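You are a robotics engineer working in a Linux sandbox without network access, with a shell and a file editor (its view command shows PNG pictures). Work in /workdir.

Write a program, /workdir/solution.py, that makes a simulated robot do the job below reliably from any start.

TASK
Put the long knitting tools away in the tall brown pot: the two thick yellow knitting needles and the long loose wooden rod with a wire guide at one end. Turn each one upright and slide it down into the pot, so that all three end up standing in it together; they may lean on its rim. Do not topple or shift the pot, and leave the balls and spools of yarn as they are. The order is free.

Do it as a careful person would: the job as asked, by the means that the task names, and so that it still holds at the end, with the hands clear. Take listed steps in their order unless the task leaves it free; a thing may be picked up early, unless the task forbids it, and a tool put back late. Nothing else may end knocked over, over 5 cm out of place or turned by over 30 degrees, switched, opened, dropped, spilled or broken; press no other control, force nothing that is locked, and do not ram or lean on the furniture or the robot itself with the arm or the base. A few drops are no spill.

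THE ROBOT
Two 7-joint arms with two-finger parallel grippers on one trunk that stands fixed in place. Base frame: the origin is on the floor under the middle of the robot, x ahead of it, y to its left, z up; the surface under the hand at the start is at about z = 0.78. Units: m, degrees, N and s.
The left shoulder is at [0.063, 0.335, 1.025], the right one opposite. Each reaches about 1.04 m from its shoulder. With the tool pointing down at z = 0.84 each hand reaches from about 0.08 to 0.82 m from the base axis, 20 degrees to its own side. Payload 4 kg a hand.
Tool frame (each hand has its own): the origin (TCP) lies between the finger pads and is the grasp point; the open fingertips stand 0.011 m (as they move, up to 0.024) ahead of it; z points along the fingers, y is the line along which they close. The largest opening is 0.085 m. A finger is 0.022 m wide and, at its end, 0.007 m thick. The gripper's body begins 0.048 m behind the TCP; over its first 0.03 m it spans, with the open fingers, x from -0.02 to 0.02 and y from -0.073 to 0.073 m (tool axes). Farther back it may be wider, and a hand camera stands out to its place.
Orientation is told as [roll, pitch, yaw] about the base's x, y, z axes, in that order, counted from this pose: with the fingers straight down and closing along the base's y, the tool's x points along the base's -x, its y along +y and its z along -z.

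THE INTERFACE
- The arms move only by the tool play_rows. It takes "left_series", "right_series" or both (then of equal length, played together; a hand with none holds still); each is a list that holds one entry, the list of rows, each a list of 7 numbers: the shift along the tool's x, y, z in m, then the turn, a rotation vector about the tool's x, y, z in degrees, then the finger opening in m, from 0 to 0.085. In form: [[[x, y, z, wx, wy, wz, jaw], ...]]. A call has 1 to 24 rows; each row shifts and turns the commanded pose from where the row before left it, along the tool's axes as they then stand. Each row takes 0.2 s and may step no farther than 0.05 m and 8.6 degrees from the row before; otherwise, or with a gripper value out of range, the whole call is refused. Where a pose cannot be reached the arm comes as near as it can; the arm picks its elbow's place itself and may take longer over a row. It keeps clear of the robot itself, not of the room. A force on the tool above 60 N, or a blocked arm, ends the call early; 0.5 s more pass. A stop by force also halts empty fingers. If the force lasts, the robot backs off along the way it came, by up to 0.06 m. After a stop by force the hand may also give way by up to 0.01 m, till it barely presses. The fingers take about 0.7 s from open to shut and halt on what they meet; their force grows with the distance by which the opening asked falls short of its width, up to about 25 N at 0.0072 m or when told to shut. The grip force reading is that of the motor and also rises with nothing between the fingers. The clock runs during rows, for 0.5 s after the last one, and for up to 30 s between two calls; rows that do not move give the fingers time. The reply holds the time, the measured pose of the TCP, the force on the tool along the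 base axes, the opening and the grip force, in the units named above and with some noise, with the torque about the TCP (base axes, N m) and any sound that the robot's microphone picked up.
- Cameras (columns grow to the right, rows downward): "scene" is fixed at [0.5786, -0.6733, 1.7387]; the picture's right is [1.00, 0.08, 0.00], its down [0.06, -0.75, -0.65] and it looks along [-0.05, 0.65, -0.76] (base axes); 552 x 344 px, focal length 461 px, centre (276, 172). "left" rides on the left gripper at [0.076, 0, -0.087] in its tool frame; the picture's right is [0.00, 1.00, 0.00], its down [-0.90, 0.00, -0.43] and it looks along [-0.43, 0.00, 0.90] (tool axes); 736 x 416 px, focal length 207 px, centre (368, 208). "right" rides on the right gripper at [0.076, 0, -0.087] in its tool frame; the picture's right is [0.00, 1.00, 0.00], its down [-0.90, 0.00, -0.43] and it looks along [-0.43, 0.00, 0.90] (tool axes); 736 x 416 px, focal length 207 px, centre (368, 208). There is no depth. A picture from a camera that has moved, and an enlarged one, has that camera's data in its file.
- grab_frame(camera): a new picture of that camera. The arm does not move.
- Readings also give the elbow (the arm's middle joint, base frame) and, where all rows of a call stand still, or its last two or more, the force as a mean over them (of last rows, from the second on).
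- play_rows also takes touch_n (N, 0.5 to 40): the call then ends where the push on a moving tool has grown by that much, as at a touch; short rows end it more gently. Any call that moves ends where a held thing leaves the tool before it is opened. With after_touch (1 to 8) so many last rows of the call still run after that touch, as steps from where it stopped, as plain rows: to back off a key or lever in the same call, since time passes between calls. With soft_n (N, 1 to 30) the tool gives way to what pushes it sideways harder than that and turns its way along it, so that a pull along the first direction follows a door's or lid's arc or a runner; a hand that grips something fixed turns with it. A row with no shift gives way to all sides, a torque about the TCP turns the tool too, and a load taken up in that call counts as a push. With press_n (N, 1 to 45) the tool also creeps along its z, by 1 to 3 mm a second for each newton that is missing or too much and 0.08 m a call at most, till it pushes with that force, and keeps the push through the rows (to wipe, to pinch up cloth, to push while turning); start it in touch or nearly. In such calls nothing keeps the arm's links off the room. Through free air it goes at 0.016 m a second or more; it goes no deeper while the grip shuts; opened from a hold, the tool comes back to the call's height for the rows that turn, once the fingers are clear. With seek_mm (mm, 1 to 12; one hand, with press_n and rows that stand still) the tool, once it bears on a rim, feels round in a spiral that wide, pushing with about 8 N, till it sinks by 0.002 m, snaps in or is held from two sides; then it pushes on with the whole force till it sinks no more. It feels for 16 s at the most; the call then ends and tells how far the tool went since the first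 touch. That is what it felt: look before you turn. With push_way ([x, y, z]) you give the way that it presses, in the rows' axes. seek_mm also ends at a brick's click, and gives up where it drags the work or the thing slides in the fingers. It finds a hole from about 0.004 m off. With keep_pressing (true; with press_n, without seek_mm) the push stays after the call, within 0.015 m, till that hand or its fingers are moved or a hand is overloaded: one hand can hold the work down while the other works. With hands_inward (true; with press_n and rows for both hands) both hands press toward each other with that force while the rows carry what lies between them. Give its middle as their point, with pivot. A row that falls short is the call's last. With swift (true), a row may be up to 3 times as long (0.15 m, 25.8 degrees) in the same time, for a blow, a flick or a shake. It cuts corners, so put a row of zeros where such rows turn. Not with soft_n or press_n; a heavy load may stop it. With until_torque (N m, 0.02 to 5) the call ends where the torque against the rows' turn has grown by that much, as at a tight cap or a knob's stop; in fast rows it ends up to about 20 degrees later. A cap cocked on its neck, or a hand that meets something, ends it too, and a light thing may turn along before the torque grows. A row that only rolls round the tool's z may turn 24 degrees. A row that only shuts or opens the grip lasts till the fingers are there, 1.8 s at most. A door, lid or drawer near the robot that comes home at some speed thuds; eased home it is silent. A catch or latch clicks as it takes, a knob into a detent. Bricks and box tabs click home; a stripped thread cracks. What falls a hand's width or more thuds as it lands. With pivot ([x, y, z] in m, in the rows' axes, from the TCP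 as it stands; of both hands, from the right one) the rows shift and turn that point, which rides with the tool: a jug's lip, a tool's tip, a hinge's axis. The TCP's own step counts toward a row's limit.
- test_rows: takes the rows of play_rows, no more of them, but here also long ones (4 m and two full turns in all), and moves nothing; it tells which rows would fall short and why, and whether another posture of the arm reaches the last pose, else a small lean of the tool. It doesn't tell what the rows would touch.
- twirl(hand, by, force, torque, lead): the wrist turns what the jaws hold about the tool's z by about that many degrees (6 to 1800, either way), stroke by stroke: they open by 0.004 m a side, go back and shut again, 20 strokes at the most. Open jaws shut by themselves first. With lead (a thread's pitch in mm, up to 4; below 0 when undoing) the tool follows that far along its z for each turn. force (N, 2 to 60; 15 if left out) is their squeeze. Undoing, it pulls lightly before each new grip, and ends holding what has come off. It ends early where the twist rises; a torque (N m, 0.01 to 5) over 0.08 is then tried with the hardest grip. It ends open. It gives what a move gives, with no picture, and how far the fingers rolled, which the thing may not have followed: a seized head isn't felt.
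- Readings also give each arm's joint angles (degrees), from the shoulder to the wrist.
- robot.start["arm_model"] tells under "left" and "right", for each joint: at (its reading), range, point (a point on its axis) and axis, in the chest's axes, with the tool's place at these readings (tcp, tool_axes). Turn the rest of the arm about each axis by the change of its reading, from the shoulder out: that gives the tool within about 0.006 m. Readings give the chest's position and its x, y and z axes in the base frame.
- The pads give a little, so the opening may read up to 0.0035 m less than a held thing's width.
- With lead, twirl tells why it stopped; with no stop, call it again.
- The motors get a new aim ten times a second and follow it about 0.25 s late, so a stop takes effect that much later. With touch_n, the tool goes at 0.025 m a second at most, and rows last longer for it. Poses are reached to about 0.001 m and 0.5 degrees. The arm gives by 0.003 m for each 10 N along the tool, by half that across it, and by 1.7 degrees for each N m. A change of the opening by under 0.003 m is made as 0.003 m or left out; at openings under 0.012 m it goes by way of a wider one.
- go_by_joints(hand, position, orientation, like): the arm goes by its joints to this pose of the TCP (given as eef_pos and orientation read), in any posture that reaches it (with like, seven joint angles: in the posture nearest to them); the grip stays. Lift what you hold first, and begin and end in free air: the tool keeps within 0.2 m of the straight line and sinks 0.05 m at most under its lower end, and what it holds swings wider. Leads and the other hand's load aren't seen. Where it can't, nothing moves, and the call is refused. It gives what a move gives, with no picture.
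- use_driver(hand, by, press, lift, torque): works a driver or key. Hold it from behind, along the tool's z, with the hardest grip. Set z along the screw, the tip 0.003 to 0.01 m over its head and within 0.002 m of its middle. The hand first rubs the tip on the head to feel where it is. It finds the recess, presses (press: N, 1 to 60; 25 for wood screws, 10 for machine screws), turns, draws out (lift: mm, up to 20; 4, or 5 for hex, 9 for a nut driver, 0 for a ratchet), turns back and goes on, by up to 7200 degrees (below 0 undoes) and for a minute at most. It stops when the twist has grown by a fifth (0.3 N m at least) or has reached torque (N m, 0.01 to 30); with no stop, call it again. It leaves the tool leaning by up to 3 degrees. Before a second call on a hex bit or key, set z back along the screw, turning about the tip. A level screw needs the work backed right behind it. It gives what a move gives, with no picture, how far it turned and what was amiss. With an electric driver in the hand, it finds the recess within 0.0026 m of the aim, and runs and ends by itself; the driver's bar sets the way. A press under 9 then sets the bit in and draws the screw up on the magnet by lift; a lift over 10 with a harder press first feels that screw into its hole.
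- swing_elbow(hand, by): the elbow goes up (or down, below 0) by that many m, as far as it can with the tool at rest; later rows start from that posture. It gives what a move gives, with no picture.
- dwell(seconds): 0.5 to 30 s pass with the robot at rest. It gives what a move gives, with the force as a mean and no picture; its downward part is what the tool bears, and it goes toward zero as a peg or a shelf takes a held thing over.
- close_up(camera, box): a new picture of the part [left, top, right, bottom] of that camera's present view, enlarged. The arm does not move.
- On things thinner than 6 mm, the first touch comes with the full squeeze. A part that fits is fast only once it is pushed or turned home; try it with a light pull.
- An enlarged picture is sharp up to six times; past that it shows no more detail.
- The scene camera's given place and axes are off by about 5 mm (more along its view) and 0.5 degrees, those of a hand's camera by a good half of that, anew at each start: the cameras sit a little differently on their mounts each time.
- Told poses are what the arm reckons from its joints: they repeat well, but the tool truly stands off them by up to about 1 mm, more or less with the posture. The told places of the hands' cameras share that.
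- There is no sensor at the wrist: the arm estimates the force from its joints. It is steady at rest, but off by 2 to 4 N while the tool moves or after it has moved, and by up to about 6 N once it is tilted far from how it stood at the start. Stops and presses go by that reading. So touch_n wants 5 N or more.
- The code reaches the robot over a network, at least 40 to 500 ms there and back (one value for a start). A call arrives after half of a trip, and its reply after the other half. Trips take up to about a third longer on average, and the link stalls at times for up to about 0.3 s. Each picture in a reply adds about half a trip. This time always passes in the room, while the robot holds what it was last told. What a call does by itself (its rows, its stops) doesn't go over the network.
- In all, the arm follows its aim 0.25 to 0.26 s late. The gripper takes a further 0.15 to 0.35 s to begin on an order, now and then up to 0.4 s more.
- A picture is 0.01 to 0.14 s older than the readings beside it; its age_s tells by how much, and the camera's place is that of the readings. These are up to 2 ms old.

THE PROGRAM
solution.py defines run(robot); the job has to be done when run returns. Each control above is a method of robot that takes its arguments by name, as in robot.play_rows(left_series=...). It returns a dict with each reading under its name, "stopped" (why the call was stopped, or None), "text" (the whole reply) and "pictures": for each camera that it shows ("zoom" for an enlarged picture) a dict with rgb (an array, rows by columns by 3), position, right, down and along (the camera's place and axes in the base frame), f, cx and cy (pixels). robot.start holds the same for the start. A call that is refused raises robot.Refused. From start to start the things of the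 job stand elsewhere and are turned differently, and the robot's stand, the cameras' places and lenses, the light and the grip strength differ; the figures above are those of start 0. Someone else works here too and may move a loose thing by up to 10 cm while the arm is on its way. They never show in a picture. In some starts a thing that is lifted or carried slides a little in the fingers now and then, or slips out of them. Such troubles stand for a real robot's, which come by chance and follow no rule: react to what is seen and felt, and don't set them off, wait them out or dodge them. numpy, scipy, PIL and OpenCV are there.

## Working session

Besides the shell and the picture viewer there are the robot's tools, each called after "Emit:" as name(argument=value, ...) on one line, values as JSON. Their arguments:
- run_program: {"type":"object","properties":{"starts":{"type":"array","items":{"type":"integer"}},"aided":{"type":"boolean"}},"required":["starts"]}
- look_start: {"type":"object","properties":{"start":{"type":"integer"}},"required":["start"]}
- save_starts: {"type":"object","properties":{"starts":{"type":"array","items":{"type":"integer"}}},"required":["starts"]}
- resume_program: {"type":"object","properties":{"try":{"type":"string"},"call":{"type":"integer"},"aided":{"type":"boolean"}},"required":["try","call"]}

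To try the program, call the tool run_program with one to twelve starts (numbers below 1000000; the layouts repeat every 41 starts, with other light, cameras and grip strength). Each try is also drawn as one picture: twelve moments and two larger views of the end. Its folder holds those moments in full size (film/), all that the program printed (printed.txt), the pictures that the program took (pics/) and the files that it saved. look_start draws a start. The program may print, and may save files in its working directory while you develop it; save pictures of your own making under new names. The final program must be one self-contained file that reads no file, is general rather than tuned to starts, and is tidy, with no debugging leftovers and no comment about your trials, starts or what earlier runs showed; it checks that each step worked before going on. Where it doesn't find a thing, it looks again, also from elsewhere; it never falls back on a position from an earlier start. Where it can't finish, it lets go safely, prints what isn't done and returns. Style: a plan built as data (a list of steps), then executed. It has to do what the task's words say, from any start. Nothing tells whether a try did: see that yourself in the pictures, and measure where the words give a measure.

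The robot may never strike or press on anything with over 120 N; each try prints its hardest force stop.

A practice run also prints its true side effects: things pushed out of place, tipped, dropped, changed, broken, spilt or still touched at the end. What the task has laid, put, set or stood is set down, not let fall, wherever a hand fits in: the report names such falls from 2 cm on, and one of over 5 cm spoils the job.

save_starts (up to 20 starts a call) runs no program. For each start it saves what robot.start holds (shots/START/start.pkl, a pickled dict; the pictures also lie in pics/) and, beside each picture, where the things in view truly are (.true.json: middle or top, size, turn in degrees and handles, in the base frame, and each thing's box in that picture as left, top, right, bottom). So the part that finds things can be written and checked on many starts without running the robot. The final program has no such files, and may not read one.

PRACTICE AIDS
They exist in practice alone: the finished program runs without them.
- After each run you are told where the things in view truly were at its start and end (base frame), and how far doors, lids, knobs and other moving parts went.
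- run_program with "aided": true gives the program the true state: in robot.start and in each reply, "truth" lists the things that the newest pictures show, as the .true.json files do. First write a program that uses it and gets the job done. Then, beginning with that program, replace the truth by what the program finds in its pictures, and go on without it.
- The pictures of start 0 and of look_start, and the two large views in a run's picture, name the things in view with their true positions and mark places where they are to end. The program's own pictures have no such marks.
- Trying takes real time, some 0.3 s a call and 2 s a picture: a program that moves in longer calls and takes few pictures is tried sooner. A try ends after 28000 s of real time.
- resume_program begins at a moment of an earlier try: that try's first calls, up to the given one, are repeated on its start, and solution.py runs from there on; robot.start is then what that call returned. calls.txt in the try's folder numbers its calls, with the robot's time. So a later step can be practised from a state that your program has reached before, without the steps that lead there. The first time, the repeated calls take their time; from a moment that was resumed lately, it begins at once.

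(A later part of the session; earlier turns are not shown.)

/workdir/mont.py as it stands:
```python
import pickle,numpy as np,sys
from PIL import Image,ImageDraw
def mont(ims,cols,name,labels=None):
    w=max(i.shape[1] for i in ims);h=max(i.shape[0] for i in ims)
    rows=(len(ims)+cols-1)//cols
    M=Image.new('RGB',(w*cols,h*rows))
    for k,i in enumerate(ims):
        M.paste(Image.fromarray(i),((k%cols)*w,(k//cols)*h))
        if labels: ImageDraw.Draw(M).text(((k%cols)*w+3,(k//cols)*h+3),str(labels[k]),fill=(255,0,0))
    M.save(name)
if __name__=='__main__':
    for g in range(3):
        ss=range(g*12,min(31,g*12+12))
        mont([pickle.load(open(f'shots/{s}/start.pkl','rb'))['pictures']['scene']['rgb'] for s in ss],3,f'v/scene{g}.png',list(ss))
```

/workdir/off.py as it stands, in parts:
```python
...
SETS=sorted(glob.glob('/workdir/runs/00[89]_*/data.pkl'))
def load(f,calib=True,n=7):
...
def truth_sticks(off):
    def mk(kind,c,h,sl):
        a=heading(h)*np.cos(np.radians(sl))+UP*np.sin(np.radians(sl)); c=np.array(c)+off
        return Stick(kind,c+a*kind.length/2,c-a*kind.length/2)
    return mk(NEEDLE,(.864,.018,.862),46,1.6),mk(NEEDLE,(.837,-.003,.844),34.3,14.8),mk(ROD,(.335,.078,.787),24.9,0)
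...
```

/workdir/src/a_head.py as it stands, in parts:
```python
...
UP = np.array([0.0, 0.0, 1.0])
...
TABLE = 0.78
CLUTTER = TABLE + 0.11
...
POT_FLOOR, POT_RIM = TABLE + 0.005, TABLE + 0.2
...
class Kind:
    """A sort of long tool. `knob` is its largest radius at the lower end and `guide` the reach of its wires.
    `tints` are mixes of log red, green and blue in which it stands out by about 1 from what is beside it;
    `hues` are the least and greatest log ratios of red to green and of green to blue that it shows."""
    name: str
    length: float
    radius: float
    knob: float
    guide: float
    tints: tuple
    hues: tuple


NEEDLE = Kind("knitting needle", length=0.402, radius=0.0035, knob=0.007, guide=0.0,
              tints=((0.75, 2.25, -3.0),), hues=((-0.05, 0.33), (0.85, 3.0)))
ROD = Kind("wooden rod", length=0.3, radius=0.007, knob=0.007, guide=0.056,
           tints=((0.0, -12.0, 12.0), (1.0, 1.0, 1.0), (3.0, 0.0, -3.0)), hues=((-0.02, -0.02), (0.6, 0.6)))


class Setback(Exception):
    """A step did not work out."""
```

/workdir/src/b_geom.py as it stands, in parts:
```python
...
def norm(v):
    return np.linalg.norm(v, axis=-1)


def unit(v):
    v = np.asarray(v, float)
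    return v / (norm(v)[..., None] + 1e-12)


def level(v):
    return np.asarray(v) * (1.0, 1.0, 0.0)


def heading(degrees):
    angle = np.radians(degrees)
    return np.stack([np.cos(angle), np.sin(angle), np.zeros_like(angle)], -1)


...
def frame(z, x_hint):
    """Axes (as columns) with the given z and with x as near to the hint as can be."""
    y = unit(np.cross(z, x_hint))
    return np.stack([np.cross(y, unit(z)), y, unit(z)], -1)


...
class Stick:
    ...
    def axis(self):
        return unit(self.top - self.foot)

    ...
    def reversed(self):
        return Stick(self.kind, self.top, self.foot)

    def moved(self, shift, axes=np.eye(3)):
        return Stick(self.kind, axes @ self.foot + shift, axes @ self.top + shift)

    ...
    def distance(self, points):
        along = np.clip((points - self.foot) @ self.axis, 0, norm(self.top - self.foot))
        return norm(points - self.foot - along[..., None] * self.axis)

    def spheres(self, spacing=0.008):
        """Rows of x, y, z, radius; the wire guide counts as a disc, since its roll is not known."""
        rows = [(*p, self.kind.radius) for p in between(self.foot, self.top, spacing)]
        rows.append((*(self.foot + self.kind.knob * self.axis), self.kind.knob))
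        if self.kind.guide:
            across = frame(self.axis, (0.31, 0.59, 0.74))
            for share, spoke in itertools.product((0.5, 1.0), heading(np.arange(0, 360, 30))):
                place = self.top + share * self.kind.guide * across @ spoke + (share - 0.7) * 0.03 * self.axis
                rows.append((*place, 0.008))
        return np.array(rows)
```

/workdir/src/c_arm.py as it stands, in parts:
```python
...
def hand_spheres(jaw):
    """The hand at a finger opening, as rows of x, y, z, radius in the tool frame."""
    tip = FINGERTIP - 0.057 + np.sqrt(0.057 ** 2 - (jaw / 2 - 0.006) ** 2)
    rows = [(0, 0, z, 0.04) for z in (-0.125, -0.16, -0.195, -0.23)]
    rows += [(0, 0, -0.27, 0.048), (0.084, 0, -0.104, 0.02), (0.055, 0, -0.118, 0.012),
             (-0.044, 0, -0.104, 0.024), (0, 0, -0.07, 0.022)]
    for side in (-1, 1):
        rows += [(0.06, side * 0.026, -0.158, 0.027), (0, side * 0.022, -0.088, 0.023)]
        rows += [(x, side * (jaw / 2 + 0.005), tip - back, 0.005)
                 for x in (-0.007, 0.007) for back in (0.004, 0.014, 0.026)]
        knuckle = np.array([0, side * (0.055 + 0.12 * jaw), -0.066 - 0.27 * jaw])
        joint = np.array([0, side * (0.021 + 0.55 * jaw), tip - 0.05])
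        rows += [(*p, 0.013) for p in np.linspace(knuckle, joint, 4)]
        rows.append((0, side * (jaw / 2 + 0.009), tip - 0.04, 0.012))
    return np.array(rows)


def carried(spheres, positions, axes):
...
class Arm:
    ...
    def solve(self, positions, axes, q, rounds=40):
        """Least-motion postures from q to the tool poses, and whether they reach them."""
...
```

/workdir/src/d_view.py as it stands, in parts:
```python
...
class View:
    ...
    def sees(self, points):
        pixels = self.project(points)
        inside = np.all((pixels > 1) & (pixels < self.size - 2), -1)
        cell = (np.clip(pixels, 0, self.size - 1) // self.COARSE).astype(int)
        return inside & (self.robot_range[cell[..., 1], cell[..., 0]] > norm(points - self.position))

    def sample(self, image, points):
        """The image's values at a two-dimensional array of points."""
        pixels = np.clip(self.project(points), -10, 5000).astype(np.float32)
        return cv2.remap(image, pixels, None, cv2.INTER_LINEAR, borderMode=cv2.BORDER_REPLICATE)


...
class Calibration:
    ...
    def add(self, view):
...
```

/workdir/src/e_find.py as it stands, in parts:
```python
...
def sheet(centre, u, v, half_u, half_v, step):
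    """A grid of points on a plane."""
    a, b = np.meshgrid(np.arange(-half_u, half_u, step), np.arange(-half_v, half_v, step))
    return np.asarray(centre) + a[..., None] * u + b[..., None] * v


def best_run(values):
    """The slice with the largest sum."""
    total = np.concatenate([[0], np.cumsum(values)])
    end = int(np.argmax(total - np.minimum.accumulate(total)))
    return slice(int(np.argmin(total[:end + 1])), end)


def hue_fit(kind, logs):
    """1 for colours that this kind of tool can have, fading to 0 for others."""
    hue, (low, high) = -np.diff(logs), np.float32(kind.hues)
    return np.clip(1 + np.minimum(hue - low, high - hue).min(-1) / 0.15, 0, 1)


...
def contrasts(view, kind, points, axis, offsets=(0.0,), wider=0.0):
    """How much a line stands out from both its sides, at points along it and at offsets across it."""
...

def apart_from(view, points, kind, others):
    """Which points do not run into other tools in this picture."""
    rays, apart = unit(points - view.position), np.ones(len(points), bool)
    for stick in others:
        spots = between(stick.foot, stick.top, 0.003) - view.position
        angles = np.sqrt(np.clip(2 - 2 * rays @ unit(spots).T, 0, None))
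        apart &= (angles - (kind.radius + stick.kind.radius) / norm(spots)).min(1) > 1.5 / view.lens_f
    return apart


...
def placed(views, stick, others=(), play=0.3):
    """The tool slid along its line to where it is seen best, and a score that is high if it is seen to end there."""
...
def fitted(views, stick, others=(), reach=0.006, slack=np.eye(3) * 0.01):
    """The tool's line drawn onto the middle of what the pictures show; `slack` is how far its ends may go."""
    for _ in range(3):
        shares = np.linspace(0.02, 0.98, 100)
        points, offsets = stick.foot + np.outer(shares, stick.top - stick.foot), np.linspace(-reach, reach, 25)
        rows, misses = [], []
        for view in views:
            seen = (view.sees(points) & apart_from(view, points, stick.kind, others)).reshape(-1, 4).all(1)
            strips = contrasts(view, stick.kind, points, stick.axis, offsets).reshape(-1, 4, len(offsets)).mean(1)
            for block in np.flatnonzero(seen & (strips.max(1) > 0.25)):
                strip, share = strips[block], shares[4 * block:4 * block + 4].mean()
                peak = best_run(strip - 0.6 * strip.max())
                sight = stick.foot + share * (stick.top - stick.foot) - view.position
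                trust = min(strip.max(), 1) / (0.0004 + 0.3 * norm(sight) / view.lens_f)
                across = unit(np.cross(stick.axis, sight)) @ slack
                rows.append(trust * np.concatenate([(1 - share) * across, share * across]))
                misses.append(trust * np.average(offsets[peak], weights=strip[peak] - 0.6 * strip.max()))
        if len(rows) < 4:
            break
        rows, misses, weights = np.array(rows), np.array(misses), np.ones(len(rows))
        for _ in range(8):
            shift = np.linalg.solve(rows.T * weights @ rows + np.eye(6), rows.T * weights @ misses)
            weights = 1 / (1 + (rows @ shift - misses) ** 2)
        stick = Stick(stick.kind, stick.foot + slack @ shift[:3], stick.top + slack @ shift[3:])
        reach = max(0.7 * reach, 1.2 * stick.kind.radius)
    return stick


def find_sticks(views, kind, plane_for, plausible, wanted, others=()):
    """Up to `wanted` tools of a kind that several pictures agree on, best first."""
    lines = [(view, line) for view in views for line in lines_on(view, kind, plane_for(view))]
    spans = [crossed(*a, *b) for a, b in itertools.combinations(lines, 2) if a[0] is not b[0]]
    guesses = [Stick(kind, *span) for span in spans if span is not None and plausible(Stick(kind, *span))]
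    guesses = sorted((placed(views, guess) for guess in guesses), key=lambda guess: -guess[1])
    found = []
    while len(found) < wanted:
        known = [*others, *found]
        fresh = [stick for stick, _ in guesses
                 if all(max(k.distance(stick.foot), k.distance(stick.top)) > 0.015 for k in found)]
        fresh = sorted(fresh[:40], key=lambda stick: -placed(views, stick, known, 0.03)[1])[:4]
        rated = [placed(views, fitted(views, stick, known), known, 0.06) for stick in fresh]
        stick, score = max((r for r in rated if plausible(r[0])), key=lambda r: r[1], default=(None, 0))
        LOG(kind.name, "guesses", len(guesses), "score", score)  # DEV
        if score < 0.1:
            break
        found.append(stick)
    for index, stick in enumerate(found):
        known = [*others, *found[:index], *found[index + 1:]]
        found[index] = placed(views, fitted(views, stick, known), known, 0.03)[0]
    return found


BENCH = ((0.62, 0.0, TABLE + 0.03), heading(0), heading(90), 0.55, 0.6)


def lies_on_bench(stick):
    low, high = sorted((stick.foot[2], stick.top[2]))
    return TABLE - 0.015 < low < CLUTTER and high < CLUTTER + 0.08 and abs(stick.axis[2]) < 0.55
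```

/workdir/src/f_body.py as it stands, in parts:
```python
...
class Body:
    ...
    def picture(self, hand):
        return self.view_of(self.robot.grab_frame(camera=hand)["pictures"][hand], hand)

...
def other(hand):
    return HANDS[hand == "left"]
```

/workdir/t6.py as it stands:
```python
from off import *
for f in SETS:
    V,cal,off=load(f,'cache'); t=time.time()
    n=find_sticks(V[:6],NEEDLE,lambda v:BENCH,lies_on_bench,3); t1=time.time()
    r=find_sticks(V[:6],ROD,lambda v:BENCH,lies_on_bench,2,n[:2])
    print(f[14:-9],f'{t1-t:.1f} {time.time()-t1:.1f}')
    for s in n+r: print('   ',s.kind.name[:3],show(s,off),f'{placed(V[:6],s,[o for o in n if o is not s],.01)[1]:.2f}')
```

```bash
cd /workdir; python3 - <<'EOF'
s=open('src/a_head.py').read()
a=s.index('    `hues` are'); b=s.index('    name: str')
s=s[:a]+'''    `hues` are such mixes, each with the least value that the tool's own colour has in it."""\n'''+s[b:]
a=s.index('NEEDLE = Kind'); b=s.index('class Setback')
s=s[:a]+'''NEEDLE = Kind("knitting needle", length=0.402, radius=0.0035, knob=0.007, guide=0.0,
              tints=((0.5, 2.5, -3.0),), hues=((-1, 2, -1, 0.27), (1, -1, 0, 0.03)))
ROD = Kind("wooden rod", length=0.3, radius=0.007, knob=0.007, guide=0.056,
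           tints=((0.5, -10.5, 11.5), (1.0, 1.0, 1.0), (3.5, 0.5, -2.5)),
           hues=((-1, 2, -1, -0.1), (1, -2, 1, -0.15), (1, 0, -1, 0.05), (-1, 0, 1, -1.0)))


'''+s[b:]
open('src/a_head.py','w').write(s)
s=open('src/e_find.py').read()
s=s.replace('''    hue, (low, high) = -np.diff(logs), np.float32(kind.hues)
    return np.clip(1 + np.minimum(hue - low, high - hue).min(-1) / 0.15, 0, 1)''','''    hues = np.float32(kind.hues)
    return np.clip(1 + (logs @ hues[:, :3].T - hues[:, 3]).min(-1) / 0.18, 0, 1)''')
open('src/e_find.py','w').write(s)
EOF
python3 t6.py
```

```text
008_start0 1.7 2.1
    kni [0.873 0.025 0.866] h=45.9 sl=1.8 0.72
    kni [0.846 0.003 0.853] h=33.9 sl=14.7 0.45
    woo [0.331 0.078 0.799] h=24.5 sl=0.4 0.85
    woo [0.503 0.05  0.789] h=89.1 sl=0.1 0.35
009_start1 2.0 1.8
    kni [0.87  0.024 0.863] h=46.0 sl=1.6 0.77
    kni [0.845 0.003 0.848] h=34.3 sl=14.9 0.55
    woo [0.331 0.076 0.791] h=24.9 sl=0.1 0.86
    woo [0.826 0.008 0.862] h=47.6 sl=1.7 0.46
009_start10 1.8 1.8
    kni [0.864 0.021 0.863] h=46.0 sl=1.6 0.79
    kni [0.838 0.001 0.847] h=34.3 sl=14.8 0.66
    woo [0.332 0.077 0.792] h=24.9 sl=-0.3 0.66
    woo [ 0.826 -0.006  0.872] h=41.8 sl=-2.8 0.55
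009_start16 1.9 1.8
    kni [0.868 0.024 0.864] h=46.0 sl=1.7 0.70
    kni [0.846 0.005 0.85 ] h=34.4 sl=15.1 0.38
    woo [0.331 0.076 0.792] h=24.7 sl=-0.1 0.85
    woo [ 0.835 -0.008  0.87 ] h=40.9 sl=-4.0 0.47
009_start2 1.4 1.7
    kni [0.875 0.031 0.861] h=45.9 sl=1.5 0.65
    kni [0.839 0.002 0.846] h=35.2 sl=16.1 0.29
    woo [0.331 0.077 0.785] h=24.7 sl=0.2 0.78
    woo [0.504 0.112 0.781] h=-89.6 sl=0.2 0.39
009_start23 1.8 1.8
    kni [0.869 0.025 0.862] h=45.9 sl=1.4 0.60
    kni [0.9   0.049 0.856] h=39.6 sl=-6.5 0.00
    kni [0.845 0.004 0.845] h=33.6 sl=14.2 0.29
    woo [0.33  0.075 0.791] h=24.9 sl=-0.3 0.79
    woo [0.933 0.073 0.858] h=12.9 sl=-16.1 0.43
009_start25 1.6 1.5
    kni [0.871 0.025 0.86 ] h=45.9 sl=1.4 0.76
    kni [0.843 0.002 0.845] h=34.2 sl=14.6 0.62
    woo [0.332 0.076 0.788] h=25.0 sl=-0.1 0.73
    woo [0.505 0.047 0.78 ] h=89.6 sl=0.1 0.49
009_start3 1.7 1.7
    kni [0.871 0.021 0.86 ] h=45.9 sl=1.3 0.79
    kni [ 0.841 -0.002  0.845] h=34.5 sl=15.2 0.56
    woo [0.33  0.074 0.786] h=24.8 sl=0.4 0.79
    woo [ 0.845 -0.603  0.792] h=89.7 sl=-0.9 0.55
009_start30 1.4 1.9
    kni [0.87  0.023 0.863] h=45.7 sl=1.0 0.71
    kni [0.844 0.002 0.847] h=34.3 sl=14.7 0.49
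    woo [0.335 0.075 0.789] h=24.9 sl=-0.1 0.72
    woo [0.505 0.165 0.781] h=-89.8 sl=1.1 0.30
009_start6 1.5 1.9
    kni [0.871 0.023 0.862] h=45.9 sl=1.1 0.68
    kni [0.845 0.001 0.847] h=34.2 sl=14.2 0.45
    woo [0.326 0.073 0.786] h=24.7 sl=0.6 0.80
    woo [0.504 0.115 0.781] h=-90.0 sl=0.9 0.34
009_start9 1.5 1.6
    kni [0.869 0.026 0.864] h=46.0 sl=1.6 0.77
    kni [0.844 0.005 0.85 ] h=34.5 sl=14.9 0.55
    woo [0.329 0.076 0.793] h=24.8 sl=-0.1 0.74
    woo [ 0.812 -0.005  0.88 ] h=48.0 sl=2.0 0.40
```

```bash
cd /workdir; cat > t8.py <<'EOF'
from off import *
from mont import mont
ims=[];lab=[]
for f in SETS:
    V,cal,off=load(f,'cache')
    for i in (0,1,2,3,4,5,6,11):
        v=V[i]; g=sheet(np.array([.44,-.16,.98])+off,heading(0),heading(90),.07,.07,.001)
        im=v.sample(v.rgb,g).copy(); im[~v.sees(g)]//=2
        im=np.ascontiguousarray(im)
        for a in range(0,360,15):
            for r in(41,45): im[int(round(70+r*np.sin(np.radians(a)))),int(round(70+r*np.cos(np.radians(a))))]=(0,255,0)
        ims.append(im)
n=len(SETS); ims=[ims[j*8+i] for i in range(8) for j in range(n)]
mont(ims,n,'v/a.png')
EOF
python3 t8.py
```

```text
(no output)
```

View /workdir/v/a.png

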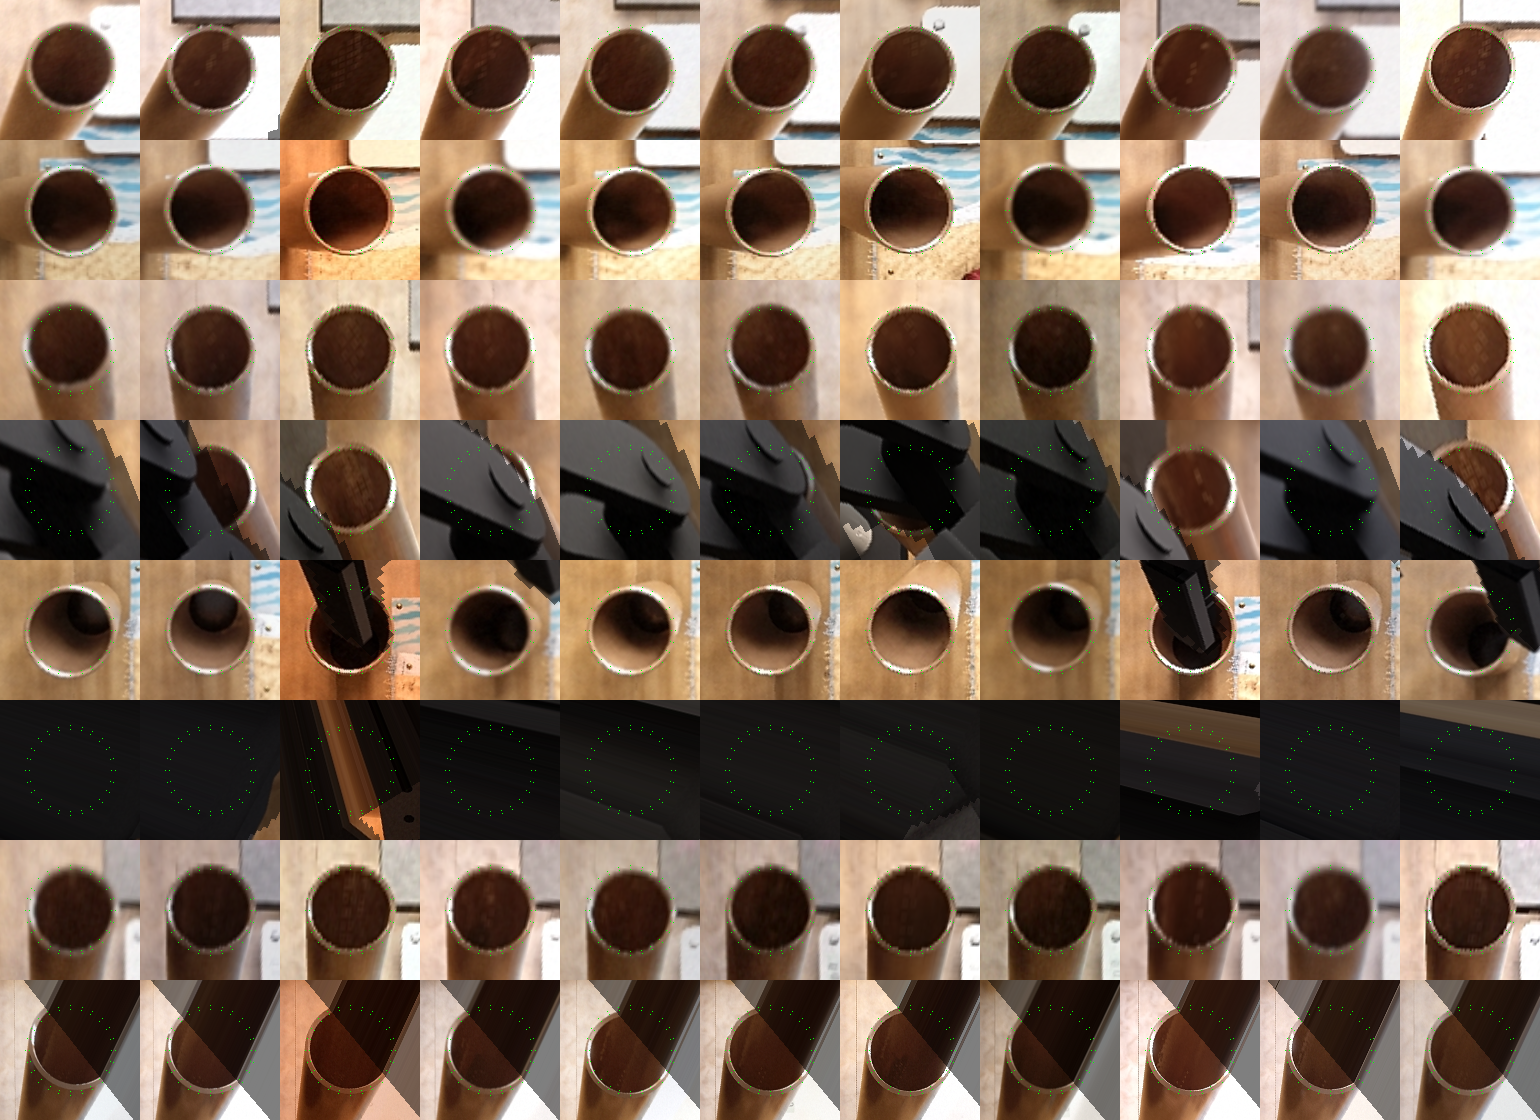

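```bash
cd /workdir; python3 - <<'EOF'
s=open('src/e_find.py').read()
a=s.index("    found = []\n    while len(found)"); b=s.index("BENCH = ")
s=s[:a]+'''    found = []
    while len(found) <= wanted:
        known = [*others, *found]
        fresh = [stick for stick, _ in guesses if not any(k.runs_along(stick) for k in known)]
        fresh = sorted(fresh[:40], key=lambda stick: -placed(views, stick, known, 0.03)[1])[:4]
        rated = [placed(views, fitted(views, stick, known), known, 0.06) for stick in fresh]
        stick, score = max((r for r in rated if plausible(r[0])), key=lambda r: r[1], default=(None, 0))
        if score < kind.least:
            break
        found.append(stick)
    while found:
        scores = []
        for index, stick in enumerate(found):
            known = [*others, *found[:index], *found[index + 1:]]
            found[index], score = placed(views, fitted(views, stick, known), known, 0.03)
            scores.append(score)
        LOG(kind.name, "guesses", len(guesses), "scores", np.round(scores, 2))  # DEV
        if len(found) <= wanted and min(scores) >= kind.least:
            break
        del found[np.argmin(scores)]
    return found


'''+s[b:]
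s+='''
# ---------------------------------------------------------------- finding the pot and the things around

def find_pot(views, centre=BENCH[0], half=0.55):
    """The place of the pot's axis, found by its dark mouth with a light rim, or None."""
    step = 0.002
    grid = sheet(level(centre) + POT_RIM * UP, heading(0), heading(90), half, half, step)
    total, count = np.zeros(grid.shape[:2]), np.zeros(grid.shape[:2])
    for view in views:
        logs, seen = cv2.blur(view.sample(view.logs, grid), (2, 2)), view.sees(grid)
        light, brown = logs[..., 1], logs[..., 0] > logs[..., 2]
        for spoke in heading(np.arange(0, 360, 15))[:, :2]:
            inner, outer = (np.round(-r * spoke[::-1] / step).astype(int) for r in (0.035, 0.043))
            both = np.roll(seen, inner, (0, 1)) & np.roll(seen, outer, (0, 1))
            rise = np.roll(light, outer, (0, 1)) - np.roll(light, inner, (0, 1))
            total += both * np.roll(brown, inner, (0, 1)) * np.clip(rise / 0.3, -1, 1)
            count += both
    score = (total / (count + 8))[24:-24, 24:-24]
    LOG("pot score", score.max())  # DEV
    if score.max() < 0.5:
        return None
    return rim_fitted(views, level(grid[24:-24, 24:-24].reshape(-1, 3)[np.argmax(score)]))


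def rim_fitted(views, pot):
    """The pot's place drawn onto the inner edge of its rim."""
    spokes, radii = heading(np.arange(0, 360, 5)), np.linspace(0.033, 0.047, 29)
    for _ in range(3):
        rows, misses = [], []
        for view in views:
            grid = pot + POT_RIM * UP + spokes[:, None] * radii[:, None]
            rise = cv2.GaussianBlur(np.gradient(view.sample(view.logs[..., 1], grid), axis=1), (5, 1), 0)
            sight = unit(grid[:, 14] - view.position)
            sharp = np.hypot(sight[:, 2], np.cross(sight, spokes)[:, 2]) * np.abs(sight[:, 2]) ** 0.5
            for i in np.flatnonzero(view.sees(grid).all(1) & (rise.max(1) > 0.012)):
                peak = best_run(rise[i] - 0.6 * rise[i].max())
                trust = sharp[i] / (0.0003 + 0.4 * norm(pot + POT_RIM * UP - view.position) / view.lens_f)
                rows.append(trust * np.array([*spokes[i, :2], 1]))
                misses.append(trust * (radii[peak].mean() - 0.039))
        if len(rows) < 20:
            return None
        pot = pot + (*steady_solution(np.array(rows) * 0.01, np.array(misses))[:2] * 0.01, 0)
    return pot


def stereo_points(first, second):
    """The surface points that two pictures, taken side by side, agree on."""
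    if (second.position - first.position) @ first.told_axes[:, 0] < 0:
        first, second = second, first
    base = second.position - first.position
    axes = frame(np.cross(base, first.told_axes[:, 1]), base)
    pixels = np.indices(first.size[::-1])[::-1].transpose(1, 2, 0)
    rays = first.rays(pixels.astype(float))
    rays = rays / rays[..., 2:] @ axes.T
    matcher = cv2.StereoSGBM_create(0, 96, 5, P1=600, P2=2400, disp12MaxDiff=1, uniquenessRatio=12,
                                    speckleWindowSize=120, speckleRange=1)
    shifts = matcher.compute(*(view.sample(view.rgb, view.position + rays) for view in (first, second))) / 16
    points = first.position + rays[shifts > 8] * (first.f * norm(base) / shifts[shifts > 8])[:, None]
    return points[first.sees(points) & second.sees(points)]

'''
s=s.replace('''        rows, misses, weights = np.array(rows), np.array(misses), np.ones(len(rows))
        for _ in range(8):
            shift = np.linalg.solve(rows.T * weights @ rows + np.eye(6), rows.T * weights @ misses)
            weights = 1 / (1 + (rows @ shift - misses) ** 2)
''','''        shift = steady_solution(np.array(rows), np.array(misses))
''')
s=s.replace('''def hue_fit(''','''def steady_solution(rows, misses):
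    """The x near 0 for which rows @ x is near the misses, with little regard for the rows that disagree."""
    weights = np.ones(len(rows))
    for _ in range(8):
        x = np.linalg.solve(rows.T * weights @ rows + np.eye(rows.shape[1]), rows.T * weights @ misses)
        weights = 1 / (1 + (rows @ x - misses) ** 2)
    return x


def hue_fit(''')
open('src/e_find.py','w').write(s)
s=open('src/b_geom.py').read()
s=s.replace('''    def spheres(self, spacing''','''    def runs_along(self, other):
        """Whether the other is this very tool, or a mere part of its picture."""
        gaps = self.distance(np.linspace(other.foot, other.top, 11))
        return np.mean(gaps < (0.01 if other.kind == self.kind else 0.035)) > 0.7

    def spheres(self, spacing''')
open('src/b_geom.py','w').write(s)
s=open('src/a_head.py').read()
s=s.replace("    tints: tuple\n","    least: float\n    tints: tuple\n").replace("guide=0.0,\n","guide=0.0, least=0.15,\n").replace("guide=0.056,\n","guide=0.056, least=0.35,\n")
open('src/a_head.py','w').write(s)
s=open('src/c_arm.py').read()
s=s.replace('''        rows.append((0, side * (jaw / 2 + 0.009), tip - 0.04, 0.012))
''','''        rows.append((0, side * (jaw / 2 + 0.009), tip - 0.04, 0.012))
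        rows += [(x, *p, 0.009) for x in (-0.008, 0.008)
                 for p in np.linspace((side * 0.014, -0.075), (side * (jaw / 2 + 0.006), tip - 0.045), 4)]
''')
open('src/c_arm.py','w').write(s)
EOF
cat > t9.py <<'EOF'
from off import *
from mont import mont
ims=[]
for f in SETS:
    V,cal,off=load(f,'cache'); t=time.time()
    T=np.array([.44,-.16,0])+off
    p=find_pot(V[:6]); t1=time.time()
    e=lambda p: None if p is None else np.round((p-T)[:2]*1000,1)
    print(f[14:-9],f'{t1-t:.1f}',e(p),'start',e(find_pot(V[:2])),'obs',e(find_pot([V[6]],T,.2)),'none',find_pot(V[:6],T+[.4,.1,0],.35))
    t=time.time()
    P=np.vstack([stereo_points(V[7],V[9]),stereo_points(V[9],V[8])])-off
    H=np.full((300,300),-1.); ij=((P[:,:2]-[.5,-.3])/.002).astype(int); ok=((ij>=0)&(ij<300)).all(1)
    np.maximum.at(H,(ij[ok,0],ij[ok,1]),P[ok,2])
    im=cv2.applyColorMap(np.clip((H-.76)/.16*255,0,255).astype(np.uint8),cv2.COLORMAP_TURBO)[...,::-1].copy(); im[H<0]=0; im[H>.93]=255
    ims.append(im[::-1,::-1])
mont(ims,4,'v/a.png')
EOF
V=1 python3 t9.py
```

```text
pot score 0.8985957774118736
pot score 0.8571428571428571
pot score 0.75
pot score 0.38318607301815694
008_start0 0.5 [0.6 0.3] start [ 1.6 -0.1] obs [ 2.8 -0.4] none None
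pot score 0.9250862933041757
pot score 0.8571428571428571
pot score 0.75
pot score 0.46123939399656494
009_start1 0.5 [ 0.  -1.3] start [ 0.1 -1.2] obs [ 0.3 -2.2] none None
pot score 0.9298245614035088
pot score 0.8571428571428571
pot score 0.75
pot score 0.36707882713526485
009_start10 0.5 [-0.6 -0.5] start [-1.1  0.1] obs [ 0.3 -1.2] none None
pot score 0.9259259259259259
pot score 0.8571428571428571
pot score 0.75
pot score 0.3803583015942422
009_start16 0.5 [-0.4 -0.2] start [ 0.8 -0.4] obs [ 0.5 -0.7] none None
pot score 0.9129749565170362
pot score 0.8571428571428571
pot score 0.75
pot score 0.3792381550629216
009_start2 0.5 [0.8 0.7] start [1.4 0.9] obs [0.5 1.5] none None
pot score 0.9034469727283487
pot score 0.8480091488787106
pot score 0.75
pot score 0.35054691899131285
009_start23 0.5 [ 0.1 -0.6] start [0.5 0.6] obs [ 0.  -1.6] none None
pot score 0.9096048055933073
pot score 0.8571428571428571
pot score 0.75
pot score 0.32404449199159757
009_start25 0.5 [ 0.3 -0.8] start [-0.5 -1.6] obs [0.6 0.3] none None
pot score 0.9195529956084031
pot score 0.8571428571428571
pot score 0.75
pot score 0.47713613137602806
009_start3 0.5 [ 0.9 -2.6] start [ 0.6 -2.6] obs [ 1.9 -1.4] none None
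pot score 0.9322033898305084
pot score 0.8571428571428571
pot score 0.75
pot score 0.3333333333333333
009_start30 0.5 [ 1.6 -1.2] start [ 2.  -1.8] obs [ 2.1 -4.5] none None
pot score 0.916381571155328
pot score 0.8571428571428571
pot score 0.75
pot score 0.3442466393113136
009_start6 0.5 [ 1.2 -2. ] start [ 1.3 -2.6] obs [ 1.1 -1.6] none None
pot score 0.9279279279279279
pot score 0.8571428571428571
pot score 0.75
pot score 0.366139262325305
009_start9 0.6 [-0.3  0. ] start [0.6 0.1] obs [ 0.1 -0.6] none None
```

View /workdir/v/a.png

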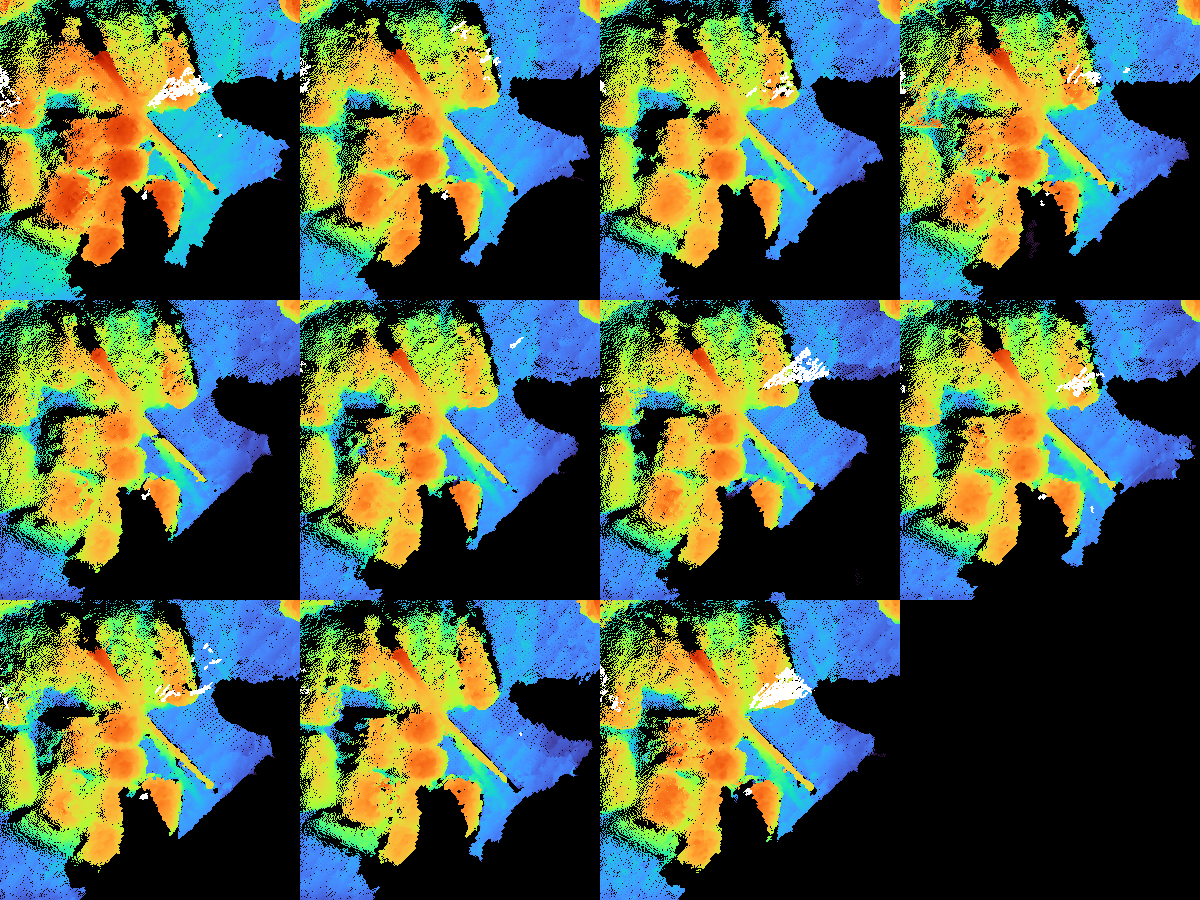

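```bash
cd /workdir; cat > t10.py <<'EOF'
from off import *
def err(s,t,at):
    p=t.top+at*t.axis   # point near the near end
    d=s.foot+((p-s.foot)@s.axis)*s.axis-p
    n=unit(np.cross(UP,-t.axis)); e=min(s.top,s.foot,key=lambda e:norm(e-t.top))
    return f"lat {d@n*1000:5.1f} z {d[2]*1000:5.1f} end {(e-t.top)@t.axis*1000:5.1f} ang {np.degrees(np.arccos(min(1,abs(s.axis@t.axis)))):.1f}"
for f in SETS:
    V,cal,off=load(f,'cache'); A,B,R=truth_sticks(off)
    a,b=[s.moved(np.array([.002,-.003,.003])) for s in (A,B)]; r=R.moved(np.array([.002,-.003,.003]))
    for k in range(2):
        a=placed(V[7:10],fitted(V[7:10],a,[b]),[b],.03)[0]; b=placed(V[7:10],fitted(V[7:10],b,[a]),[a],.03)[0]
    r=placed(V[10:13],fitted(V[10:13],r,reach=.01),[],.03)[0]
    P=stereo_points(V[10],V[12]); P=P[(R.distance(P)<.06)&(R.distance(P)>.02)&(P[:,0]>.27+off[0])]
    Q=stereo_points(V[7],V[9]); Q=Q[(norm(level(Q-B.top-[.03,-.03,0]))<.03)]
    print(f[17:-9].ljust(8),'A',err(a,A,-.07),'| B',err(b,B,-.05),'| R',err(r,R,-.05),f'| table {np.median(P[:,2]):.4f} cloth {np.median(Q[:,2]):.4f}')
EOF
python3 t10.py
```

```text
_start0  A lat   0.5 z  11.9 end  -8.3 ang 0.4 | B lat   0.8 z  13.2 end  -0.7 ang 0.4 | R lat   4.3 z  13.1 end   2.4 ang 0.8 | table 0.7882 cloth 0.8011
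_start1  A lat   0.7 z   1.8 end  -8.3 ang 0.1 | B lat   0.3 z   6.0 end  -6.7 ang 0.7 | R lat   0.7 z   4.4 end   5.4 ang 0.2 | table 0.7854 cloth 0.7926
_start10 A lat   2.3 z   1.3 end  -5.3 ang 0.4 | B lat   3.2 z   2.1 end  -0.7 ang 0.1 | R lat   1.0 z   3.1 end   5.4 ang 0.2 | table 0.7856 cloth 0.7917
_start16 A lat   1.6 z   4.0 end -14.3 ang 0.4 | B lat  -1.0 z  -0.9 end -18.9 ang 2.1 | R lat   1.1 z   5.4 end   5.4 ang 0.2 | table 0.7849 cloth 0.7899
_start2  A lat   1.3 z  -2.4 end -17.3 ang 0.1 | B lat   1.7 z  -3.4 end -12.8 ang 1.0 | R lat   1.3 z  -1.3 end   2.4 ang 0.3 | table 0.7818 cloth 0.7855
_start23 A lat   1.8 z  -0.8 end -11.3 ang 0.1 | B lat   2.9 z  -1.5 end   2.2 ang 2.1 | R lat   1.5 z   2.1 end   5.4 ang 0.3 | table 0.7821 cloth 0.7866
_start25 A lat   0.8 z  -1.6 end  -8.3 ang 0.2 | B lat   1.7 z  -0.1 end  -6.7 ang 0.1 | R lat   0.1 z   2.1 end   5.4 ang 0.1 | table 0.7815 cloth 0.7850
_start3  A lat  -2.1 z  -0.5 end -11.3 ang 0.4 | B lat  -1.5 z   1.5 end  -0.7 ang 0.6 | R lat  -1.0 z   0.3 end   5.4 ang 0.1 | table 0.7836 cloth 0.7915
_start30 A lat  -0.3 z  -0.1 end -11.3 ang 0.5 | B lat   0.2 z  -1.7 end  -6.8 ang 1.2 | R lat  -1.4 z   3.4 end   2.4 ang 0.3 | table 0.7809 cloth 0.7897
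_start6  A lat  -1.1 z   0.2 end -11.3 ang 0.4 | B lat  -0.4 z   0.2 end  -3.7 ang 0.1 | R lat  -0.9 z   2.6 end   5.4 ang 0.2 | table 0.7838 cloth 0.7888
_start9  A lat   2.4 z   2.0 end -14.3 ang 0.2 | B lat   2.3 z   3.9 end  -9.7 ang 0.3 | R lat   1.7 z   5.0 end   5.4 ang 0.1 | table 0.7845 cloth 0.7907
```

```bash
cd /workdir; cat > t11.py <<'EOF'
from off import *
import sys
def err(s,t,at):
    p=t.top+at*t.axis   # point near the near end
    d=s.foot+((p-s.foot)@s.axis)*s.axis-p
    n=unit(np.cross(UP,-t.axis))
    return f"{d@n*1000:5.1f} {d[2]*1000:5.1f}"
for f in SETS[1:]:
  out=f[17:-9].ljust(8)
  for sel in (range(6),range(7),range(13)):
    V,cal,off=load(f,False); A,B,R=truth_sticks(off)
    for i in sel: cal.add(V[i])
    cal.solve()
    a,b=[s.moved(np.array([.002,-.003,.003])) for s in (A,B)]; r=R.moved(np.array([.002,-.003,.003]))
    for k in range(2):
        a=fitted(V[7:10],a,[b]); b=fitted(V[7:10],b,[a])
    r=fitted(V[10:13],r,reach=.01)
    P=stereo_points(V[10],V[12]); P=P[(R.distance(P)<.06)&(R.distance(P)>.02)&(P[:,0]>.27+off[0])]
    out+=f" || A {err(a,A,-.07)} R {err(r,R,-.05)} tab {(np.median(P[:,2])-.78)*1000:4.1f} m {np.round(cal.mounts['right'][:3]*1000,1)}"
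  print(out)
EOF
python3 t11.py
```

```text
_start1  || A   0.9   1.7 R   0.7   4.7 tab  5.9 m [0.9 0.5 2.3] || A   0.6   1.2 R   0.5   4.0 tab  5.1 m [1.1 0.  3. ] || A   0.7   2.0 R   0.7   4.4 tab  5.4 m [ 0.8 -0.6  2.5]
_start10 || A   2.8   0.1 R   1.3   1.9 tab  5.0 m [ 1.1 -1.8  0.9] || A   2.6   0.3 R   1.3   1.9 tab  4.9 m [ 1.1 -2.3  0.8] || A   2.3   1.8 R   1.0   3.1 tab  5.6 m [ 1.3 -3.6 -0.4]
_start16 || A   2.2   5.5 R   1.5   6.5 tab  6.1 m [-1.2 -2.6 -2.4] || A   1.6   2.8 R   0.9   4.0 tab  3.5 m [-0.6 -2.7  0.2] || A   1.7   4.2 R   1.1   5.4 tab  4.9 m [-0.6 -2.2 -1.2]
_start2  || A   1.9  -3.8 R   2.1  -2.8 tab  0.0 m [ 0.3 -0.5 -2.2] || A   2.5  -2.4 R   2.6  -1.0 tab  2.0 m [-0.3  0.4 -4.1] || A   1.3  -2.7 R   1.3  -1.3 tab  1.8 m [ 1.6  0.2 -3.8]
_start23 || A   2.6   2.0 R   2.3   4.2 tab  3.9 m [ 0.1 -1.6 -5.6] || A   2.6   1.4 R   2.3   3.6 tab  3.4 m [ 0.1 -1.5 -5. ] || A   1.8  -0.8 R   1.5   2.1 tab  2.1 m [ 0.7 -0.2 -3.1]
_start25 || A   0.0  -2.2 R  -0.8   0.9 tab  0.3 m [ 1.7 -0.2 -5.3] || A   0.2  -1.6 R  -0.6   1.5 tab  0.9 m [ 1.4 -0.3 -6. ] || A   0.9  -1.1 R   0.1   2.1 tab  1.5 m [ 0.2 -0.1 -6.6]
_start3  || A  -1.9   2.0 R  -1.0   2.7 tab  5.7 m [-0.2 -3.   5. ] || A  -1.9   2.0 R  -1.0   2.7 tab  5.7 m [-0.2 -3.   5. ] || A  -2.1  -0.6 R  -1.0   0.3 tab  3.6 m [-0.9 -2.8  7.5]
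_start30 || A  -0.1  -0.3 R  -1.0   3.6 tab  1.0 m [ 0.2 -1.9 -4.3] || A   0.3   0.6 R  -0.7   4.6 tab  2.1 m [-0.2 -2.  -5.4] || A  -0.3  -0.5 R  -1.4   3.4 tab  0.9 m [ 1.1 -1.7 -4.3]
_start6  || A  -0.7   0.1 R  -0.3   2.7 tab  4.3 m [-3.9 -1.1  5.5] || A  -0.6  -0.1 R  -0.2   2.7 tab  4.4 m [-4.  -0.7  5.5] || A  -1.1   0.1 R  -0.9   2.6 tab  3.8 m [-2.9 -1.5  5.7]
_start9  || A   2.1   0.5 R   1.2   3.4 tab  2.8 m [ 1.2  1.9 -0.2] || A   2.1   0.5 R   1.2   3.4 tab  2.8 m [ 1.2  1.9 -0.2] || A   2.4   2.0 R   1.7   5.0 tab  4.5 m [ 0.4  2.  -1.8]
```

```bash
cd /workdir; python3 - <<'EOF'
s=open('src/e_find.py').read()
# rim fit with a free height
s=s.replace('''    for _ in range(3):
        rows, misses = [], []
        for view in views:
            grid = pot + POT_RIM * UP + spokes[:, None] * radii[:, None]''','''    rim, slack = pot + POT_RIM * UP, np.array([0.01, 0.01, 0.0005, 0.01])
    for _ in range(3):
        rows, misses = [], []
        for view in views:
            grid = rim + spokes[:, None] * radii[:, None]''')
s=s.replace("norm(pot + POT_RIM * UP - view.position)","norm(rim - view.position)")
s=s.replace("rows.append(trust * np.array([*spokes[i, :2], 1]))","rows.append(trust * slack * (*spokes[i, :2], -(sight[i] @ spokes[i]) / sight[i, 2], 1))")
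s=s.replace('''        pot = pot + (*steady_solution(np.array(rows) * 0.01, np.array(misses))[:2] * 0.01, 0)
    return pot''','''        rim = rim + (slack * steady_solution(np.array(rows), np.array(misses)))[:3]
    return level(rim)''')
s=s.replace('''BENCH = ((''','''def footed(views, stick):
    """The tool with its foot named: a needle's knob, the end of the rod that has no white cap. Also how sure that is."""
    marks = []
    for end in (stick, stick.reversed()):
        points, values, weights = end.top + np.outer(np.arange(-0.06, 0.018, 0.002), end.axis), [0.0], [1e-3]
        for view in views:
            if not view.sees(points[:-4]).all():
                continue
            if stick.kind.guide:
                logs = cv2.blur(view.sample(view.logs, points[:, None]), (1, 3))[:, 0]
                change = logs[20:] - np.median(logs[:18], 0)
                values.append(8 * np.minimum(change[:, 2] - change[:, 0], change[:, 2] + 0.05).max())
            else:
                strip = contrasts(view, stick.kind, points, end.axis, np.linspace(-0.008, 0.008, 9), wider=0.006)
                widths = np.clip(strip, 0, 1).sum(1)
                values.append(-2 * widths[15:].mean() / max(widths[:15].mean(), 1))
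            weights.append(view.f / norm(end.top - view.position) ** 2)
        marks.append(np.average(values, weights=weights) if len(values) > 1 else (0.5 if stick.kind.guide else -1.3))
    LOG("marks", np.round(marks, 2))  # DEV
    return stick if marks[0] >= marks[1] else stick.reversed(), abs(marks[0] - marks[1])


BENCH = ((''')
s=s.replace('''def stereo_points(first, second):
    """The surface points that two pictures, taken side by side, agree on."""''','''def stereo_points(first, second, sticks):
    """The surface points that two pictures, taken side by side, agree on, without those of the given tools."""''')
s=s.replace('''    return points[first.sees(points) & second.sees(points)]
''','''    points = points[first.sees(points) & second.sees(points) & (points[:, 2] > TABLE - 0.02)]
    points = points[np.unique(np.round(points / 0.003), axis=0, return_index=True)[1]]
    return points[apart_from(first, points, 0.004, sticks) & apart_from(second, points, 0.004, sticks)]


def surface_near(views, spot, sticks):
    """The things around a spot as tiny spheres, from three pictures in a row; two pairs have to agree."""
    clouds = [stereo_points(a, b, sticks) for a, b in zip(views, views[1:])]
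    clouds = [cloud[norm(cloud - spot) < 0.25] for cloud in clouds]
    kept = [np.zeros((0, 3))]
    for cloud, check, blind in zip(clouds, clouds[::-1], (views[2], views[0])):
        if len(cloud) and len(check):
            confirmed = cKDTree(check).query(cloud)[0] < 0.008
            kept.append(cloud[confirmed | (~blind.sees(cloud) & (cloud[:, 2] < CLUTTER))])
    return np.pad(np.vstack(kept), ((0, 0), (0, 1)))
''')
s=s.replace("def apart_from(view, points, kind, others):","def apart_from(view, points, radius, others):").replace("(kind.radius + stick.kind.radius)","(radius + stick.kind.radius)")
s=s.replace("apart_from(view, points, kind, others)","apart_from(view, points, kind.radius, others)").replace("apart_from(view, points, stick.kind, others)","apart_from(view, points, stick.kind.radius, others)")
s=s.replace("def apart_from(view, points, kind.radius","def apart_from(view, points, radius")
open('src/e_find.py','w').write(s)
EOF
cat > t12.py <<'EOF'
from off import *
for f in SETS:
    V,cal,off=load(f,'cache'); A,B,R=truth_sticks(off)
    print(f[17:-9], np.round((find_pot(V[:6])-[.44,-.16,0]-off)*1000,1))
    for vs in (V[:6],V[7:13]):
        a=placed(vs,fitted(vs,A,[B]),[B],.03)[0]; b=placed(vs,fitted(vs,B,[A]),[A],.03)[0]; r=placed(vs,fitted(vs,R),[],.03)[0]
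        for s in (a,b,r): footed(vs,s)
EOF
V=1 python3 t12.py | grep -v score | tr '\n' ' ' | sed 's/_start/\n/g; s/marks//g'
```

```text
0 [-0.3  0.2  0. ]  [-0.65 -1.13]  [-0.63 -0.94]  [2.41 0.44]  [-0.67 -0.94]  [-0.97 -1.19]  [2.59 0.59] 
1 [ 0.  -1.2  0. ]  [-0.56 -1.25]  [-0.45 -1.02]  [2.28 0.41]  [-0.6  -1.09]  [-0.76 -0.96]  [2.33 0.51] 
10 [-0.7 -0.4  0. ]  [-0.73 -1.37]  [-0.78 -0.87]  [2.47 0.67]  [-0.8  -1.81]  [-1.03 -0.85]  [2.88 0.91] 
16 [-0.5  0.2  0. ]  [-0.45 -1.08]  [-0.61 -0.87]  [2.07 0.59]  [-0.66 -0.82]  [-0.44 -0.68]  [2.45 0.54] 
2 [0.8 0.7 0. ]  [-0.42 -0.67]  [-0.29 -1.27]  [1.82 0.46]  [-0.61 -0.97]  [-0.78 -0.67]  [2.19 0.91] 
23 [ 0.  -0.3  0. ]  [-0.45 -0.91]  [-0.47 -0.83]  [2.43 0.73]  [-0.78 -1.3 ]  [-0.63 -1.16]  [2.29 1.  ] 
25 [ 0.3 -0.9  0. ]  [-1.15 -1.35]  [-1.55 -1.2 ]  [2.45 0.43]  [-0.86 -1.32]  [-0.94 -0.77]  [2.43 0.81] 
3 [ 1.  -2.7  0. ]  [-0.82 -1.23]  [-1.25 -1.49]  [2.9  0.62]  [-0.79 -1.02]  [-1.27 -1.47]  [2.98 0.67] 
30 [ 1.4 -1.   0. ]  [-0.6  -1.52]  [-0.39 -1.09]  [1.14 0.49]  [-0.61 -1.11]  [-0.78 -0.48]  [1.21 1.19] 
6 [ 1.2 -2.   0. ]  [-0.66 -1.17]  [-0.39 -1.06]  [ 1.71 -0.37]  [-0.69 -1.25]  [-0.71 -1.35]  [2.08 0.65] 
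9 [-0.6  1.   0. ]  [-0.49 -1.15]  [-0.3  -1.23]  [1.67 0.59]  [-0.61 -1.04]  [-0.65 -0.9 ]  [2.11 0.59] 
```

```bash
cd /workdir; cat > t13.py <<'EOF'
from off import *
from mont import mont
ims=[]
for f in SETS[1:11:2]+[SETS[8]]:
    V,cal,off=load(f,'cache'); A,B,R=truth_sticks(off)
    for s,i,o in((A,9,[B]),(B,9,[A]),(R,12,[]),(R,0,[])):
        v=V[i]; vs=V[7:13] if i else V[:6]; s=fitted(vs,s,o)
        n=unit(np.cross(s.axis,s.middle-v.position))
        ims.append(v.sample(v.rgb,sheet(s.middle,s.axis,n,.24,.03 if s.kind is NEEDLE else .03,.00065)))
mont(ims,2,'v/a.png')
EOF
python3 t13.py
```

```text
(no output)
```

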